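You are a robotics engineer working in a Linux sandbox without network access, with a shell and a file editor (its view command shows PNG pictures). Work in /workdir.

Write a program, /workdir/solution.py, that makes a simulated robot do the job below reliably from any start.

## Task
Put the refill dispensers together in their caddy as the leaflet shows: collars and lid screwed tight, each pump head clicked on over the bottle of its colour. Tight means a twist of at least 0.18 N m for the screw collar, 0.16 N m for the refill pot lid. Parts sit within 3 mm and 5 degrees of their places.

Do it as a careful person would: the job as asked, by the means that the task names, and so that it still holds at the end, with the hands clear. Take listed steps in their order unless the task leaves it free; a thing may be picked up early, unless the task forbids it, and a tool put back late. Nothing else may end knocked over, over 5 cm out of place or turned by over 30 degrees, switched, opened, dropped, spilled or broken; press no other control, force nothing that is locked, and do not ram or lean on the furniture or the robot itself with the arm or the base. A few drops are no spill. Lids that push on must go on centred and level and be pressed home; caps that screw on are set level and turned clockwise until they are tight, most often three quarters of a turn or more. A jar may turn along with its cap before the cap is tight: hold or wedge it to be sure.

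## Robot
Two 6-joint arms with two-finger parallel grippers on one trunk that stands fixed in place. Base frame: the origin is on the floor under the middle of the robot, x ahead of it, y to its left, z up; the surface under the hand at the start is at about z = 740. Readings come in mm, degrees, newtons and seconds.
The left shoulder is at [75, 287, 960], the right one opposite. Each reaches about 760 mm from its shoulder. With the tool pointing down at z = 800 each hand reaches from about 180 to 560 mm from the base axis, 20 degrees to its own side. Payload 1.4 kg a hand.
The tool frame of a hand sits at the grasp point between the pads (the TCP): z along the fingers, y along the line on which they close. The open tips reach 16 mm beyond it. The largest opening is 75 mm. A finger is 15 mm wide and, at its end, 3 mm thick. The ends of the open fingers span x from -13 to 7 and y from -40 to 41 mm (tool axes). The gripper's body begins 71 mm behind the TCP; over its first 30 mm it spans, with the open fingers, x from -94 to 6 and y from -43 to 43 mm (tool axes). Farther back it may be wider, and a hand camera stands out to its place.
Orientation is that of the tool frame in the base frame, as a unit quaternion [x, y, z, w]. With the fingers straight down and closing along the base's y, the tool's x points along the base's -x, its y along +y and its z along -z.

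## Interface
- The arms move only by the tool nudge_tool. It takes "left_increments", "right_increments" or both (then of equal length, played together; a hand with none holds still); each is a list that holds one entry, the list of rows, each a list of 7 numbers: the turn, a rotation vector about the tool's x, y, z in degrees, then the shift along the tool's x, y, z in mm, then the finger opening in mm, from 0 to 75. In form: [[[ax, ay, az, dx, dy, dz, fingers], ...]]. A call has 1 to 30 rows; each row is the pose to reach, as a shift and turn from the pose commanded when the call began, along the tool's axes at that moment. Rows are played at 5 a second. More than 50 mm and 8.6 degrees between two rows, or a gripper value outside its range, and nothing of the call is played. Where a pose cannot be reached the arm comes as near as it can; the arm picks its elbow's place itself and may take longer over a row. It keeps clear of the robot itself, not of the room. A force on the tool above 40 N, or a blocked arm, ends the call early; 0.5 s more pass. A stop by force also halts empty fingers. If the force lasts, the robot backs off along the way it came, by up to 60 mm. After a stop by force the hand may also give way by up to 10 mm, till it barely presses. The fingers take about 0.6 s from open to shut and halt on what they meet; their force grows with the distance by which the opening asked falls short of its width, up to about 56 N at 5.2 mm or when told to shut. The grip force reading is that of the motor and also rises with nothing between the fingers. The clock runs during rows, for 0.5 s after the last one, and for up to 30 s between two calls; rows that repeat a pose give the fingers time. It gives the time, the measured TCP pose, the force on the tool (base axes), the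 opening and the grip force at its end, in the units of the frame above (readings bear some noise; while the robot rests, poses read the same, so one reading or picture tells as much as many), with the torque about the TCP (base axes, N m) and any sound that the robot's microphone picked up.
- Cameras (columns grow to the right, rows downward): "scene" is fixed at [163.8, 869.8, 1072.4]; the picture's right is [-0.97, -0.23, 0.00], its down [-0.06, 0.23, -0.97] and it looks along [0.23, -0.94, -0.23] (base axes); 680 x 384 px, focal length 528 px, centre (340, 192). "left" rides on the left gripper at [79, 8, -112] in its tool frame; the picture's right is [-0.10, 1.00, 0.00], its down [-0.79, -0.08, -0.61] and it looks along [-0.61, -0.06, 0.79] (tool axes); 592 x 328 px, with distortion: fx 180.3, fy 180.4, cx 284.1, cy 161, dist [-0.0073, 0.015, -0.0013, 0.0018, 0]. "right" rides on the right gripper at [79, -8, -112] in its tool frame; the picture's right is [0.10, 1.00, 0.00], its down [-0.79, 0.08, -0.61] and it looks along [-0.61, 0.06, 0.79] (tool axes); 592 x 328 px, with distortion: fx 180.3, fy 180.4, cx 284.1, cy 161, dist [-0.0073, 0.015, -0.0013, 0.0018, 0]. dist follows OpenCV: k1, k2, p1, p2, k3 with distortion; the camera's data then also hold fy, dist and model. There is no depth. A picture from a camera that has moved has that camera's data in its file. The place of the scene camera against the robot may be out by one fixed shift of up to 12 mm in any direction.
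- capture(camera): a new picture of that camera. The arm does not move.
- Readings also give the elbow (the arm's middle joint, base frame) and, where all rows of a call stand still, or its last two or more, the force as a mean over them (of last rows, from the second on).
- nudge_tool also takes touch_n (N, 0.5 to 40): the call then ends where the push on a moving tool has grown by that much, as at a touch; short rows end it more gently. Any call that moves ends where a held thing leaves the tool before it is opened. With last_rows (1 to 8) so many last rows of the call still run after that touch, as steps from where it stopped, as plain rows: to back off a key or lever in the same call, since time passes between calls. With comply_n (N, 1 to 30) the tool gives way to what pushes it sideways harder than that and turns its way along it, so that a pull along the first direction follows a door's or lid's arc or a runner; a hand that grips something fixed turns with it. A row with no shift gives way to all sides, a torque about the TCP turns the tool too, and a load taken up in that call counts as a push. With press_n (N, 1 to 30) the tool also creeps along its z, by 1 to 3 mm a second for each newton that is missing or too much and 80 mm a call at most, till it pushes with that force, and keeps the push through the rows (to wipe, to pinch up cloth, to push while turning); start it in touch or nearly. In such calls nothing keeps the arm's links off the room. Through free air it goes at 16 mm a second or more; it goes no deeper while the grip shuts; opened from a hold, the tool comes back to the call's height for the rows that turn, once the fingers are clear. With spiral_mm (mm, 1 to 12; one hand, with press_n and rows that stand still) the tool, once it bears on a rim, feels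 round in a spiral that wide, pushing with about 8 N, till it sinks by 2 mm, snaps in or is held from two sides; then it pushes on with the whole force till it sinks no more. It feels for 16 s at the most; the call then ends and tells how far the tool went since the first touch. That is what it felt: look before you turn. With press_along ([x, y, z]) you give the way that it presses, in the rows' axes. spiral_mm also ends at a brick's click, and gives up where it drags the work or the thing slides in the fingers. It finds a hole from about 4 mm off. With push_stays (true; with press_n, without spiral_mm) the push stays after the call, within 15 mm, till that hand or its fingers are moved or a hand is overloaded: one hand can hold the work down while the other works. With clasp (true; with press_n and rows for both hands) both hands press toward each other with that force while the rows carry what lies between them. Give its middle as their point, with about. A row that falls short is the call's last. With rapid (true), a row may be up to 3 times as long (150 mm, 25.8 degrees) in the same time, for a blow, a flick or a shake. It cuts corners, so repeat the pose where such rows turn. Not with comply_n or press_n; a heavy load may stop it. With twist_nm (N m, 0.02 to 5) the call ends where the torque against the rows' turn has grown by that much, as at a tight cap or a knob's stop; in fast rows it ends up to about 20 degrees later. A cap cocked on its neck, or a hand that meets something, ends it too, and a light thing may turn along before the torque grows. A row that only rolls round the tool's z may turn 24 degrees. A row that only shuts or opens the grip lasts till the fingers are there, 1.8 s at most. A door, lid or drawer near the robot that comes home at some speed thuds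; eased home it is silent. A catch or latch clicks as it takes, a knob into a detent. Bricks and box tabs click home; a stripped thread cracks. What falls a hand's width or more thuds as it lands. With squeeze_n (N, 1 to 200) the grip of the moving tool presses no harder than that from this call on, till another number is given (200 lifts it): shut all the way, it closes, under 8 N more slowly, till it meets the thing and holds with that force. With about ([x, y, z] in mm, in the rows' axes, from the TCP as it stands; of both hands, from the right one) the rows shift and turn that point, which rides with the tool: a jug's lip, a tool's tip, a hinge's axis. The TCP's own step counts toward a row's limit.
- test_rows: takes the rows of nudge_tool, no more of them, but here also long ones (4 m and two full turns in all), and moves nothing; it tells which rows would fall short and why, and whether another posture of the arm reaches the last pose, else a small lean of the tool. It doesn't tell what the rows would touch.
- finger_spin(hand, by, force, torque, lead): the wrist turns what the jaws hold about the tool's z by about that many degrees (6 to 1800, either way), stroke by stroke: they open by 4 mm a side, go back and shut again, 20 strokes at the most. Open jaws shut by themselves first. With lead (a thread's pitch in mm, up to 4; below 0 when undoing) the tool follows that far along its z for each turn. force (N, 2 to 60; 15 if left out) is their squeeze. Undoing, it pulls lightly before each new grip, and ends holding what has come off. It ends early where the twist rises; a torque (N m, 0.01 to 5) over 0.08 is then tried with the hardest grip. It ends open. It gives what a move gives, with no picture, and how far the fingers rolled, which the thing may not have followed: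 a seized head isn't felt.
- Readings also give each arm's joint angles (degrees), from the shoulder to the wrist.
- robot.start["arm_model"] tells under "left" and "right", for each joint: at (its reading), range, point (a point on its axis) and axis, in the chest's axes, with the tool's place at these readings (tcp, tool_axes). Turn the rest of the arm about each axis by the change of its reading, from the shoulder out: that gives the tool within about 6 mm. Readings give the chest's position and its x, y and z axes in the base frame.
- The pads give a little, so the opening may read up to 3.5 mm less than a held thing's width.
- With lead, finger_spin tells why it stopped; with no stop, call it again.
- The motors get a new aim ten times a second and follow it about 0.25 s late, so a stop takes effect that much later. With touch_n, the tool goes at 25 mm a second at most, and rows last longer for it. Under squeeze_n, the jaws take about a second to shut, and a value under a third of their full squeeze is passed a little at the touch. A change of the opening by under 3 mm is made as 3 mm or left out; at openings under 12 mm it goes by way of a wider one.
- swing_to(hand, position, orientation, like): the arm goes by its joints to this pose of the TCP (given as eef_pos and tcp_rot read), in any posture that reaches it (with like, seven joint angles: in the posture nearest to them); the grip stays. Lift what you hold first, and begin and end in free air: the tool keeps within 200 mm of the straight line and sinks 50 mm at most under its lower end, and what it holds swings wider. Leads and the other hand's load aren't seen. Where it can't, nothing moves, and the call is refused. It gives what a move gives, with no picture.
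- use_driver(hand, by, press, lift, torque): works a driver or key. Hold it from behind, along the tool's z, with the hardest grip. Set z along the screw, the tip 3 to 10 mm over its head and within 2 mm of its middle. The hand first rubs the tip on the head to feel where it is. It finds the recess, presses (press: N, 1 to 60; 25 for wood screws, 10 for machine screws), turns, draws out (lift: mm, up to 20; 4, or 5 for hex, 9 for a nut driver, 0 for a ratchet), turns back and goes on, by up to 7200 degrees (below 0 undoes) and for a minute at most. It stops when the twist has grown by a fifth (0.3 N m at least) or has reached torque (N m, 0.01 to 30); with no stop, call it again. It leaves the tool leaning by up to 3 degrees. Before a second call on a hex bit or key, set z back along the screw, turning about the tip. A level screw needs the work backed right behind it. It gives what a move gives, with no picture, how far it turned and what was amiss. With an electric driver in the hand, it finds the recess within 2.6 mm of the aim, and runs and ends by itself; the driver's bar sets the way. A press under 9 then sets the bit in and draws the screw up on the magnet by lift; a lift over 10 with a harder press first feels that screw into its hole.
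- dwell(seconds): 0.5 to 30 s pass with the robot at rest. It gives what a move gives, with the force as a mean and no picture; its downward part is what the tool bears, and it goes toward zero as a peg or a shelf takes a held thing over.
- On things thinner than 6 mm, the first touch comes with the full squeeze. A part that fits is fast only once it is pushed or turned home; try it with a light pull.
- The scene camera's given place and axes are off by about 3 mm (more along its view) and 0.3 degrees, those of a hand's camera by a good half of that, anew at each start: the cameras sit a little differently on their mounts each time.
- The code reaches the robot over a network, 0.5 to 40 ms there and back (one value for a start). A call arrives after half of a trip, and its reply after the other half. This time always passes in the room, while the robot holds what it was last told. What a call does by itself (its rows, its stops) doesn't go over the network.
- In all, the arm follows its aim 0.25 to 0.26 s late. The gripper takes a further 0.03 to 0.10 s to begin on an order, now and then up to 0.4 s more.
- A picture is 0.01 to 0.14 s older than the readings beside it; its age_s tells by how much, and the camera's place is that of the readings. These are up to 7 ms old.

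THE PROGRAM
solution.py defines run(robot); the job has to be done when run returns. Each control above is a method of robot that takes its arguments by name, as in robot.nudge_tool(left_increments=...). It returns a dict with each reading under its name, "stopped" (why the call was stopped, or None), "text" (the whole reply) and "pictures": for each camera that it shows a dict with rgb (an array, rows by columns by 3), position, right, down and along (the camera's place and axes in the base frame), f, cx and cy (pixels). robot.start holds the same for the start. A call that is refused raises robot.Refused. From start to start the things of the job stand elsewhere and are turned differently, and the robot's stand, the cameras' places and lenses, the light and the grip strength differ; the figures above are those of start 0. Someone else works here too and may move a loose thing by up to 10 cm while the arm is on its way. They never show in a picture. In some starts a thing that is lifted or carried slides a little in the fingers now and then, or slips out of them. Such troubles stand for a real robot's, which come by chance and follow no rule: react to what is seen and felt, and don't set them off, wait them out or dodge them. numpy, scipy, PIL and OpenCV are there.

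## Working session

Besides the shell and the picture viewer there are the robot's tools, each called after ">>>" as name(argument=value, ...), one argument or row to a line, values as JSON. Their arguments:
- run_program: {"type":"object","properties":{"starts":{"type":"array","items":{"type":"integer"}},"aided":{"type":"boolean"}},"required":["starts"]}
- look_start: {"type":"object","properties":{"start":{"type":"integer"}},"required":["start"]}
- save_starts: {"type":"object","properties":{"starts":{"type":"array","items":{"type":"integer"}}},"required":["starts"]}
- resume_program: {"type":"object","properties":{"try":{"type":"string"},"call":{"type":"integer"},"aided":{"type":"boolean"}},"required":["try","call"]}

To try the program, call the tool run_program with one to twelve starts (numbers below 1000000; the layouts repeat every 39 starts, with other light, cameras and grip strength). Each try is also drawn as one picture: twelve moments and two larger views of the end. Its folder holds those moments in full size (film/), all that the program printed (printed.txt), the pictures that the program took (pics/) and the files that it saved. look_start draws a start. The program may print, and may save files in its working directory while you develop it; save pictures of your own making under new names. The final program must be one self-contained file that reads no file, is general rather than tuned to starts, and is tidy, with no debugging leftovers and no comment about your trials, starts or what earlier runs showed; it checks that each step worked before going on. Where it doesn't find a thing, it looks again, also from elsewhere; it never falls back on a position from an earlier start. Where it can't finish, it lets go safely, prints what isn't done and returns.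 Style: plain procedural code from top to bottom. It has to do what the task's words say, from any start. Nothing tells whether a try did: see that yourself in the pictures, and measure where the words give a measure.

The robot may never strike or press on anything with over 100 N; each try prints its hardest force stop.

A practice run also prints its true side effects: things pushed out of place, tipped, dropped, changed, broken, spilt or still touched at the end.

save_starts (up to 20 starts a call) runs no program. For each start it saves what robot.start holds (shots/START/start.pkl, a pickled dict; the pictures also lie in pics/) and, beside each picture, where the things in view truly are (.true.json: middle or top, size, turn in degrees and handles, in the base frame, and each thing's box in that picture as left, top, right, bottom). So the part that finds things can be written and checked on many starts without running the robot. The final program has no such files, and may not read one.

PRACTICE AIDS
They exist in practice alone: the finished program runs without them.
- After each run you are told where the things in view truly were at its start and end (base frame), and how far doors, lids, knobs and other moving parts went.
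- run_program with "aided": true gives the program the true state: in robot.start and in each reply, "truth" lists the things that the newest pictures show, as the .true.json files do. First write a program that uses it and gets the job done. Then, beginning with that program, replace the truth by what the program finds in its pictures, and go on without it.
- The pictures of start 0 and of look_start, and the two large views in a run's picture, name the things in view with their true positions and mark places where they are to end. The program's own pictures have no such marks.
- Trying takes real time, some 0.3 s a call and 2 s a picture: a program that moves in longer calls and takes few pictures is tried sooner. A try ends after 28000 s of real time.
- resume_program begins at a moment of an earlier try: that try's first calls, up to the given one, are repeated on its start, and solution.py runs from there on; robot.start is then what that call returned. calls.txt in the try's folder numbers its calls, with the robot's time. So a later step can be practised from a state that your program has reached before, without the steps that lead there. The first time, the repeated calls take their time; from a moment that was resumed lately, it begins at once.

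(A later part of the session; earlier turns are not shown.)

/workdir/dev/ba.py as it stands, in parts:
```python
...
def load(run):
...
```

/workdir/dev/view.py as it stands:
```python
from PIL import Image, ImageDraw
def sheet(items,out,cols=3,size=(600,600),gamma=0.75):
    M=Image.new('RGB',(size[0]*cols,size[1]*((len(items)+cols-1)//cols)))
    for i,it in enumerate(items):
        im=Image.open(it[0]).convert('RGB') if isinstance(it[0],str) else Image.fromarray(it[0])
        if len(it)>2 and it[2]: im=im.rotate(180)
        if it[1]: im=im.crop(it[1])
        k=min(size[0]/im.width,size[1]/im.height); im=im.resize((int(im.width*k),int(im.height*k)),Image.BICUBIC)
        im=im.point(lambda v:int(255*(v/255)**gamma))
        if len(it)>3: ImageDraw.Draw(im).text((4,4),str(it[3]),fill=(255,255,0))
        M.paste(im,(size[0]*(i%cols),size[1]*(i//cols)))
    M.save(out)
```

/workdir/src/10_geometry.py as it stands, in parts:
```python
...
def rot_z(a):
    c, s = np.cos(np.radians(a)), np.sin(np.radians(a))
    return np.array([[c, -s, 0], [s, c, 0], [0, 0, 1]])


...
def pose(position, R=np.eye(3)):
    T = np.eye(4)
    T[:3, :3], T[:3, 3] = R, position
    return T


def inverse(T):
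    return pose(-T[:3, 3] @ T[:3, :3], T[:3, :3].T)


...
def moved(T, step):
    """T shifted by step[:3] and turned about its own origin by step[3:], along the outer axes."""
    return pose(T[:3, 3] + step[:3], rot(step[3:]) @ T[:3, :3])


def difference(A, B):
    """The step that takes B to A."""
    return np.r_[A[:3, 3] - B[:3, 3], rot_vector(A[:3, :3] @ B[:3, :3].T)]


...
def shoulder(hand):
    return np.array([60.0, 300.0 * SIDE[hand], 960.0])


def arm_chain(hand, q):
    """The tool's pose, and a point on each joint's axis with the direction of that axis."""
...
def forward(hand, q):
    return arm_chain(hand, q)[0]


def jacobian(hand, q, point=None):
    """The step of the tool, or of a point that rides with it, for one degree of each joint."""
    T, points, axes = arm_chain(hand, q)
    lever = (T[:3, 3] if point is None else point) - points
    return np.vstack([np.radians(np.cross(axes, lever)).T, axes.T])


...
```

View /workdir/tmp/a.png

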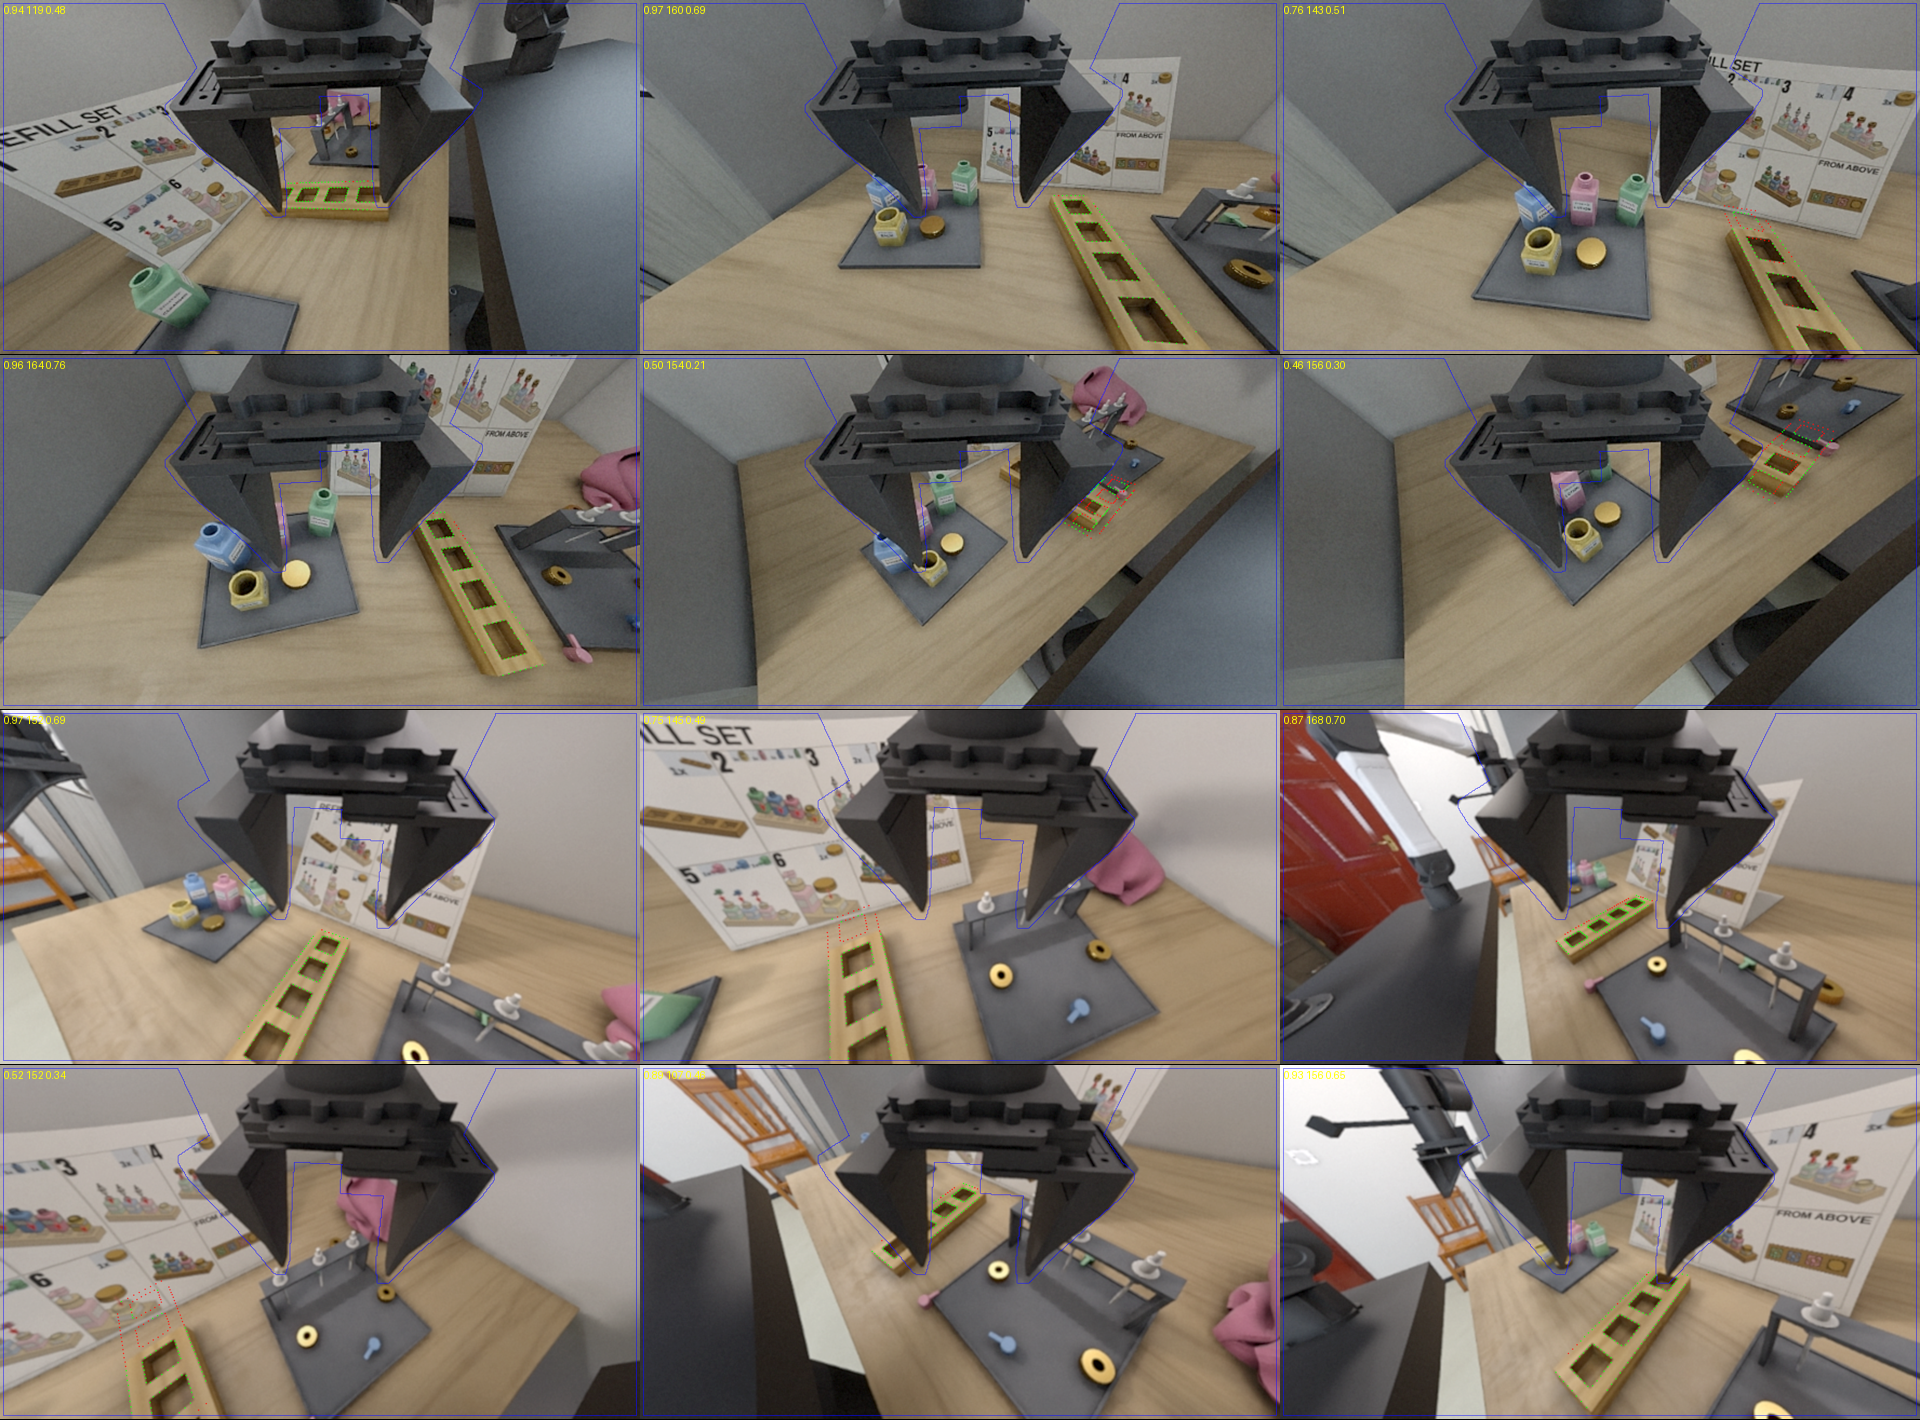

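```bash
cd /workdir; cat > tmp/t.py <<'E'
exec(open('/workdir/dev/lab.py').read())
def grav(h,q):
    T,P,A=arm_chain(h,q); 
    ms=[(P[1]+P[2])/2,(P[2]+P[3])/2,P[3],P[4],T[:3,3]+T[:3,:3]@[-44,0,-110]]; m=[1.4,1.0,.45,.4,.7]; first=[1,2,3,4,5]
    return np.array([sum(mm*9.8*np.cross(c-P[j],-UP)@A[j]/1000 for c,mm,f in zip(ms,m,first) if f>=j) for j in range(6)])
for run in('005_start7','005_start5','005_start3'):
    out,g,HC=pickle.load(open(f'tmp/cf_{run}.pkl','rb'))
    O=[o for o in out if o[4].match>.87 and o[4].count>100]
    C0=pose([g[0],g[1],740],rot_z(g[2]))
    D=[]
    for h,q,dq,cam,f,s in O:
        T=f.T if f.T[:3,0]@C0[:3,0]>0 else f.T@pose([0,0,0],rot_z(180))
        J=jacobian(h,q,T[:3,3]); cov=np.linalg.inv(f.information+np.eye(6)*1e-3)+J@J.T*.12**2
        D.append((h,q,dq,cam,T,np.linalg.inv(np.linalg.cholesky(cov)),grav(h,q)))
    for mode in('o','o+back','o+sag','o+back+sag','o+back+base','o+back+scale'):
        sig=np.r_[2,2,2,np.tile(np.r_[[2]*5,4,[1.2]*3,[.15]*3,[.2]*6,[.5]*6,[2]*3,[.3]*3,[.5]*6],2)]
        def res(x,raw=False):
            C=moved(C0,np.r_[x[0],x[1],0,0,0,x[2]]); R=[]
            for h,q,dq,cam,T,W,tau in D:
                p=x[3:39] if h=='left' else x[39:]; e=p[:6].copy()
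                if 'back' in mode: e+=p[12:18]*np.tanh(dq/.5)
                if 'sag' in mode: e+=p[18:24]*tau
                if 'scale' in mode: e+=p[30:36]*(q-[10,20,90,65,90,0])/50
                K=forward(h,q+e)@moved(HC[h],p[6:12])
                if 'base' in mode: B=pose(shoulder(h)); K=moved(B,p[24:30])@inverse(B)@K
                r=difference(T,cam@inverse(K)@C); R.append(r if raw else W@r)
            return np.array(R) if raw else np.r_[np.ravel(R),x/sig]
        x=np.zeros(75)
        for it in range(3):
            r=res(x); J=np.array([(res(x+e*1e-3)-r)/1e-3 for e in np.eye(75)]).T; x=x-np.linalg.lstsq(J,r,rcond=None)[0]
        R=res(x,True); print(run,mode,len(D),'chi',round((res(x)**2).sum()/len(D)/6,2),R.std(0),x[:3])
        for p in(x[3:39],x[39:]): print('      ',p[abs(p)>1e-5])
E
export OMP_NUM_THREADS=1 OPENBLAS_NUM_THREADS=1; time python3 tmp/t.py
```

```text
005_start7 o 43 chi 0.88 [1.72 1.13 0.92 0.28 0.27 0.19] [10.28 -6.25 -0.89]
       [ 0.77 -0.16  0.12 -3.99 -0.28  4.49  1.9   2.29 -3.91 -0.   -0.2  -0.08]
       [-1.14 -0.45  0.8  -2.61  0.45  0.83  0.97  0.54 -2.84 -0.19 -0.08 -0.02]
005_start7 o+back 43 chi 0.72 [1.44 0.95 0.86 0.26 0.23 0.17] [10.66 -5.92 -0.83]
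       [ 0.85 -0.21  0.11 -3.87 -0.28  4.57  1.68  3.02 -3.38 -0.   -0.21 -0.1  -0.09 -0.02 -0.12  0.02 -0.12  0.01]
       [-1.13 -0.37  0.51 -2.41  0.44  0.78  1.01  0.43 -2.06 -0.21 -0.04 -0.02 -0.15  0.04  0.01 -0.05 -0.02 -0.03]
005_start7 o+sag 43 chi 0.66 [1.15 1.01 0.69 0.24 0.2  0.19] [ 9.26 -6.41 -1.03]
       [ 0.84 -0.82 -1.25 -3.8  -0.29  4.39  1.37  2.44 -2.76  0.01 -0.13 -0.08  0.06  0.25  0.77  0.93]
       [-1.17 -1.29  0.86 -2.48  0.39  0.93  1.23  0.44 -1.51 -0.17 -0.07 -0.02  0.08  0.01  0.77  0.46]
005_start7 o+back+sag 43 chi 0.57 [1.   0.87 0.68 0.23 0.19 0.17] [ 9.81 -6.12 -0.97]
       [ 0.87 -0.77 -1.05 -3.68 -0.28  4.43  1.43  2.87 -2.39  0.03 -0.13 -0.1  -0.09 -0.04 -0.02 -0.01 -0.1   0.    0.06  0.18  0.86  0.64]
       [-1.13 -1.16  0.67 -2.39  0.41  0.92  1.21  0.29 -1.29 -0.19 -0.04 -0.01 -0.14 -0.02  0.01 -0.01 -0.02 -0.01  0.07 -0.    0.74  0.34]
005_start7 o+back+base 43 chi 0.49 [0.76 0.77 0.64 0.22 0.19 0.16] [ 7.4  -3.62 -0.65]
       [ 0.78 -0.31 -0.03 -3.79 -0.61  4.75  0.97  2.06 -2.39  0.14 -0.15 -0.07 -0.12  0.   -0.04  0.03 -0.14 -0.03 -4.42  4.4   0.73  0.54 -0.06 -0.02]
       [-0.66  0.16  0.4  -2.48  0.49  1.06  0.67  0.59 -1.63 -0.22  0.07 -0.02 -0.15  0.02 -0.   -0.06 -0.04 -0.01 -2.98 -0.79  0.03  0.17 -0.46 -0.01]
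005_start7 o+back+scale 43 chi 0.54 [1.02 0.7  0.78 0.23 0.21 0.16] [ 9.66 -4.5  -0.75]
       [ 0.57 -0.89  0.58 -3.66 -0.33  4.44  0.97  2.71 -1.73 -0.02 -0.15 -0.09 -0.13 -0.03 -0.03  0.02 -0.08 -0.01  0.45  0.3  -0.45 -1.15 -0.3   0.17]
       [-0.87 -0.4   0.33 -2.15  0.4   0.93  1.24  0.39 -0.87 -0.2  -0.07 -0.01 -0.12 -0.01 -0.01 -0.01 -0.02 -0.01 -0.14  0.47  0.12 -0.41 -0.29 -0.  ]
005_start5 o 60 chi 0.75 [1.14 1.22 1.25 0.22 0.32 0.14] [-7.   -6.49 -0.97]
       [ 1.21 -0.07  0.51  0.28  0.14 -2.94  0.65  0.35 -2.57  0.02  0.01 -0.01]
       [-0.59  0.72  0.02  3.38  0.48 -3.46 -4.11  2.48  3.29  0.14 -0.07 -0.08]
005_start5 o+back 60 chi 0.64 [1.13 1.02 1.17 0.22 0.31 0.12] [-6.48 -6.06 -0.89]
       [ 1.14 -0.    0.38  0.36  0.12 -2.95  0.75  0.33 -2.29  0.02 -0.02 -0.01 -0.09 -0.   -0.03 -0.01 -0.05 -0.02]
       [-0.55  0.91 -0.14  3.31  0.47 -3.52 -4.05  2.47  3.03  0.17 -0.07 -0.08 -0.14 -0.1   0.01  0.02  0.05  0.05]
005_start5 o+sag 60 chi 0.68 [0.82 1.13 1.17 0.2  0.3  0.14] [-7.32 -6.85 -1.08]
       [ 1.27 -0.31 -0.91  0.52  0.14 -2.99  0.8   0.49 -1.11  0.03 -0.   -0.01  0.03  0.22  0.55  0.23]
       [-0.58  0.18 -0.85  3.26  0.5  -3.35 -4.13  2.39  3.33  0.13 -0.03 -0.07  0.04  0.23  0.06 -0.2 ]
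005_start5 o+back+sag 60 chi 0.58 [0.77 0.94 1.09 0.2  0.29 0.12] [-6.71 -6.63 -1.02]
       [ 1.23 -0.15 -1.18  0.58  0.13 -2.99  0.94  0.43 -0.93  0.03 -0.02 -0.01 -0.09  0.    0.01  0.02 -0.05 -0.02  0.02  0.24  0.56  0.07]
       [-0.57  0.31 -1.02  3.19  0.49 -3.42 -4.06  2.36  3.04  0.16 -0.04 -0.07 -0.14 -0.12  0.01  0.02  0.05  0.05  0.05  0.23  0.07 -0.2 ]
005_start5 o+back+base 60 chi 0.39 [0.95 0.66 0.56 0.15 0.28 0.1 ] [-4.32 -3.65 -0.6 ]
       [ 0.75  0.34 -0.04  0.71 -0.09 -2.94  0.73  0.51 -2.49  0.08 -0.   -0.01 -0.1  -0.03 -0.04 -0.02 -0.06 -0.02  0.07  0.39 -2.41  0.23 -0.5  -0.02]
       [-0.86  0.89  0.22  3.3  -0.08 -4.08 -3.75  2.18  1.96 -0.   -0.05 -0.07 -0.16 -0.07  0.02  0.   -0.03 -0.01  4.25  3.26 -1.48 -0.61 -0.57 -0.02]
005_start5 o+back+scale 60 chi 0.59 [1.   0.93 1.17 0.22 0.31 0.12] [-6.88 -5.1  -0.8 ]
       [ 1.01 -0.29  0.55  0.48  0.11 -2.97  0.83  0.39 -1.31  0.01 -0.03 -0.01 -0.1   0.02  0.01  0.03 -0.05 -0.03  0.19 -0.03 -0.29 -0.68 -0.03  0.02]
       [-0.35  0.96 -0.13  3.19  0.52 -3.43 -3.89  2.44  2.67  0.14 -0.01 -0.08 -0.13 -0.12  0.01  0.02  0.04  0.08 -0.29  0.15  0.    0.11  0.16 -0.12]
005_start3 o 56 chi 0.62 [1.17 1.3  0.94 0.45 0.19 0.19] [ 0.97 -4.32 -1.12]
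       [ 1.77 -0.4   0.77 -2.53  2.39 -0.23 -1.71  0.63 -1.39 -0.08 -0.22 -0.02]
       [-1.68 -0.03  1.13  0.5  -1.38  4.96  0.62  1.18 -0.83 -0.08 -0.41 -0.03]
005_start3 o+back 56 chi 0.53 [1.09 1.11 0.89 0.45 0.19 0.17] [ 1.27 -4.03 -1.03]
       [ 1.76 -0.32  0.63 -2.46  2.4  -0.2  -1.43  0.79 -1.26 -0.06 -0.24 -0.03 -0.12  0.03 -0.01 -0.   -0.04 -0.01]
       [-1.65  0.15  0.86  0.58 -1.38  4.89  0.79  0.89 -0.92 -0.07 -0.38 -0.02 -0.14 -0.03  0.02 -0.01  0.05 -0.07]
005_start3 o+sag 56 chi 0.54 [0.81 1.14 0.79 0.42 0.15 0.19] [ 0.81 -3.76 -1.02]
       [ 1.71 -0.85  0.19 -2.41  2.38 -0.21 -1.54  0.68 -0.71 -0.09 -0.18 -0.03  0.05  0.1   0.35 -0.08]
       [-1.62 -0.27 -0.41  0.46 -1.34  4.93  0.26  1.06 -0.06 -0.13 -0.38 -0.03  0.02  0.28  0.47 -0.13]
005_start3 o+back+sag 56 chi 0.45 [0.66 0.89 0.77 0.42 0.14 0.18] [ 1.17 -3.62 -0.96]
       [ 1.73 -0.71 -0.1  -2.31  2.39 -0.17 -1.23  0.85 -0.51 -0.06 -0.19 -0.03 -0.12  0.03  0.01  0.01 -0.05 -0.    0.05  0.12  0.37 -0.19]
       [-1.59 -0.22 -0.6   0.47 -1.32  4.88  0.42  0.7  -0.31 -0.14 -0.35 -0.02 -0.13 -0.05  0.04  0.05  0.04 -0.07  0.04  0.28  0.53 -0.18]
005_start3 o+back+base 56 chi 0.34 [0.79 0.99 0.61 0.35 0.19 0.17] [ 1.22 -1.61 -0.84]
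       [ 1.65  0.4   0.28 -2.36  2.35 -0.06 -2.1   0.38 -0.61 -0.05 -0.07 -0.02 -0.13  0.02 -0.01  0.01 -0.07 -0.03 -1.99  3.01 -0.6  -0.14 -0.62 -0.04]
       [-1.23  0.88  0.25  0.94 -1.48  5.16  0.24  1.53 -0.06 -0.11 -0.16 -0.04 -0.14  0.    0.03 -0.01 -0.   -0.05  0.77 -1.39 -1.75  0.07 -0.75 -0.03]
005_start3 o+back+scale 56 chi 0.47 [0.84 1.02 0.8  0.43 0.16 0.18] [ 0.53 -3.34 -0.96]
       [ 1.69 -0.59  0.87 -2.39  2.39 -0.18 -1.39  0.93 -0.69 -0.07 -0.18 -0.03 -0.13  0.03  0.02  0.02 -0.05 -0.02  0.17  0.19 -0.23 -0.55  0.18  0.07]
       [-1.54  0.1   0.85  0.61 -1.3   4.94  0.67  0.68 -0.55 -0.11 -0.36 -0.02 -0.15 -0.04  0.04  0.03  0.04 -0.09  0.11  0.03 -0.21 -0.46  0.19  0.09]
real	0m23.856s
user	0m23.734s
sys	0m0.071s
```

```bash
cd /workdir; ls; wc -l src/*.py dev/*.py; cat src/10_geometry.py
```

```text
dev
pics
runs
shots
solution.py
src
start0
tmp
  167 src/10_geometry.py
   90 src/20_shapes.py
  139 src/30_vision.py
   87 dev/ba.py
   35 dev/base0.py
   35 dev/base1.py
   33 dev/eng0.py
   75 dev/gt.py
   40 dev/kin.py
   24 dev/kin0.py
   25 dev/lab.py
   12 dev/view.py
  762 total
"""Puts the refill dispensers together in their caddy.

Lengths are in mm and angles in degrees; poses are 4 x 4 matrices in the base frame.
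"""
import itertools
from types import SimpleNamespace

import cv2
import numpy as np
from scipy.optimize import least_squares
from scipy.spatial.transform import Rotation

TABLE = 740.0
UP = np.array([0.0, 0.0, 1.0])
SIDE = {"left": 1.0, "right": -1.0}
JOINT_RANGE = np.array([[-148, 173], [-88, 118], [18, 175], [-88, 88], [2, 178], [-118, 118]], float)
TOOL_DOWN = np.diag([-1.0, 1.0, -1.0])
WRIST_TO_TCP = np.array([-44.0, 0.0, -166.3])

S = SimpleNamespace()  # the robot, its readings and calibration, and what is known of the things


# ---------------------------------------------------------------- geometry and kinematics

def rot_x(a):
    c, s = np.cos(np.radians(a)), np.sin(np.radians(a))
    return np.array([[1, 0, 0], [0, c, -s], [0, s, c]])


def rot_y(a):
    c, s = np.cos(np.radians(a)), np.sin(np.radians(a))
    return np.array([[c, 0, s], [0, 1, 0], [-s, 0, c]])


def rot_z(a):
    c, s = np.cos(np.radians(a)), np.sin(np.radians(a))
    return np.array([[c, -s, 0], [s, c, 0], [0, 0, 1]])


def rot(vector):
    return cv2.Rodrigues(np.radians(np.asarray(vector, float)))[0]


def rot_vector(R):
    return Rotation.from_matrix(R).as_rotvec(degrees=True)


def pose(position, R=np.eye(3)):
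    T = np.eye(4)
    T[:3, :3], T[:3, 3] = R, position
    return T


def inverse(T):
    return pose(-T[:3, 3] @ T[:3, :3], T[:3, :3].T)


def apply(T, points):
    return np.asarray(points, float) @ T[:3, :3].T + T[:3, 3]


def moved(T, step):
    """T shifted by step[:3] and turned about its own origin by step[3:], along the outer axes."""
    return pose(T[:3, 3] + step[:3], rot(step[3:]) @ T[:3, :3])


def difference(A, B):
    """The step that takes B to A."""
    return np.r_[A[:3, 3] - B[:3, 3], rot_vector(A[:3, :3] @ B[:3, :3].T)]


def raised(T, height):
    return pose(T[:3, 3] + UP * height, T[:3, :3])


def turned(T, centre, vector):
    R = rot(vector)
    return pose(centre + R @ (T[:3, 3] - centre), R @ T[:3, :3])


def unit(v):
    return v / np.maximum(np.linalg.norm(v, axis=-1, keepdims=True), 1e-9)


def wrap(angle, period=360.0):
    return (angle + period / 2) % period - period / 2


def bearing(v):
    return np.degrees(np.arctan2(v[1], v[0]))


def heading(angle):
    return rot_z(angle)[:, 0]


def tilt_of(T):
    return np.degrees(np.arccos(np.clip(T[2, 2], -1, 1)))


def tool_axes(yaw, pitch=0.0, roll=0.0):
    """Fingers down with the camera behind them as seen along yaw; pitch swings them forward."""
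    return rot_z(yaw) @ rot_y(-pitch) @ rot_x(roll) @ TOOL_DOWN


def shoulder(hand):
    return np.array([60.0, 300.0 * SIDE[hand], 960.0])


def arm_chain(hand, q):
    """The tool's pose, and a point on each joint's axis with the direction of that axis."""
    s = SIDE[hand]
    R1 = rot_z(-s * q[0])
    R2 = R1 @ rot_y(q[1])
    R3 = R2 @ rot_y(q[2] - 90)
    R4 = R3 @ rot_y(q[3] - 90)
    R5 = R4 @ rot_x(s * (q[4] - 90))
    R6 = R5 @ rot_z(s * q[5])
    points = np.cumsum([shoulder(hand), R1 @ [20, 0, 0], R2 @ [0, 0, 264], R3 @ [245, 0, 60],
                        R4 @ [0, 0, -74], [0, 0, 0]], axis=0)
    axes = np.array([-s * UP, R1[:, 1], R1[:, 1], R1[:, 1], s * R4[:, 0], s * R5[:, 2]])
    return pose(points[5] + R6 @ WRIST_TO_TCP, R6 @ TOOL_DOWN), points, axes


def forward(hand, q):
    return arm_chain(hand, q)[0]


def jacobian(hand, q, point=None):
    """The step of the tool, or of a point that rides with it, for one degree of each joint."""
    T, points, axes = arm_chain(hand, q)
    lever = (T[:3, 3] if point is None else point) - points
    return np.vstack([np.radians(np.cross(axes, lever)).T, axes.T])


def joints_for(hand, T):
    """The joint angles for a tool pose, or None where it is too far away."""
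    s = SIDE[hand]
    R6 = T[:3, :3] @ TOOL_DOWN
    wrist = T[:3, 3] - R6 @ WRIST_TO_TCP - shoulder(hand)
    azimuth = bearing(wrist)
    M = rot_z(-azimuth) @ R6
    pitch = np.arctan2(M[0, 2], M[2, 2])
    x = np.hypot(wrist[0], wrist[1]) - 20 + 74 * np.sin(pitch)
    z = wrist[2] + 74 * np.cos(pitch)
    upper, fore = 264.0, np.hypot(245, 60)
    cosine = (x * x + z * z - upper ** 2 - fore ** 2) / (2 * upper * fore)
    if abs(cosine) > 1:
        return None
    bend = np.arccos(cosine)
    lift = np.arctan2(x, z) - np.arctan2(fore * np.sin(bend), upper + fore * cosine)
    elbow = bend + np.arctan2(60, 245)
    q = np.degrees([0, lift, elbow, pitch - lift - elbow + np.pi,
                    np.pi / 2 - s * np.arcsin(np.clip(M[1, 2], -1, 1)), s * np.arctan2(M[1, 0], M[1, 1])])
    q[0] = -s * azimuth
    return q


def joint_room(hand, T):
    """How many degrees the joint nearest to its end has left at this tool pose."""
    q = joints_for(hand, T)
    if q is None:
        return -90.0
    q = q - S.zero[hand]
    return min((q - JOINT_RANGE[:, 0]).min(), (JOINT_RANGE[:, 1] - q).min())
```

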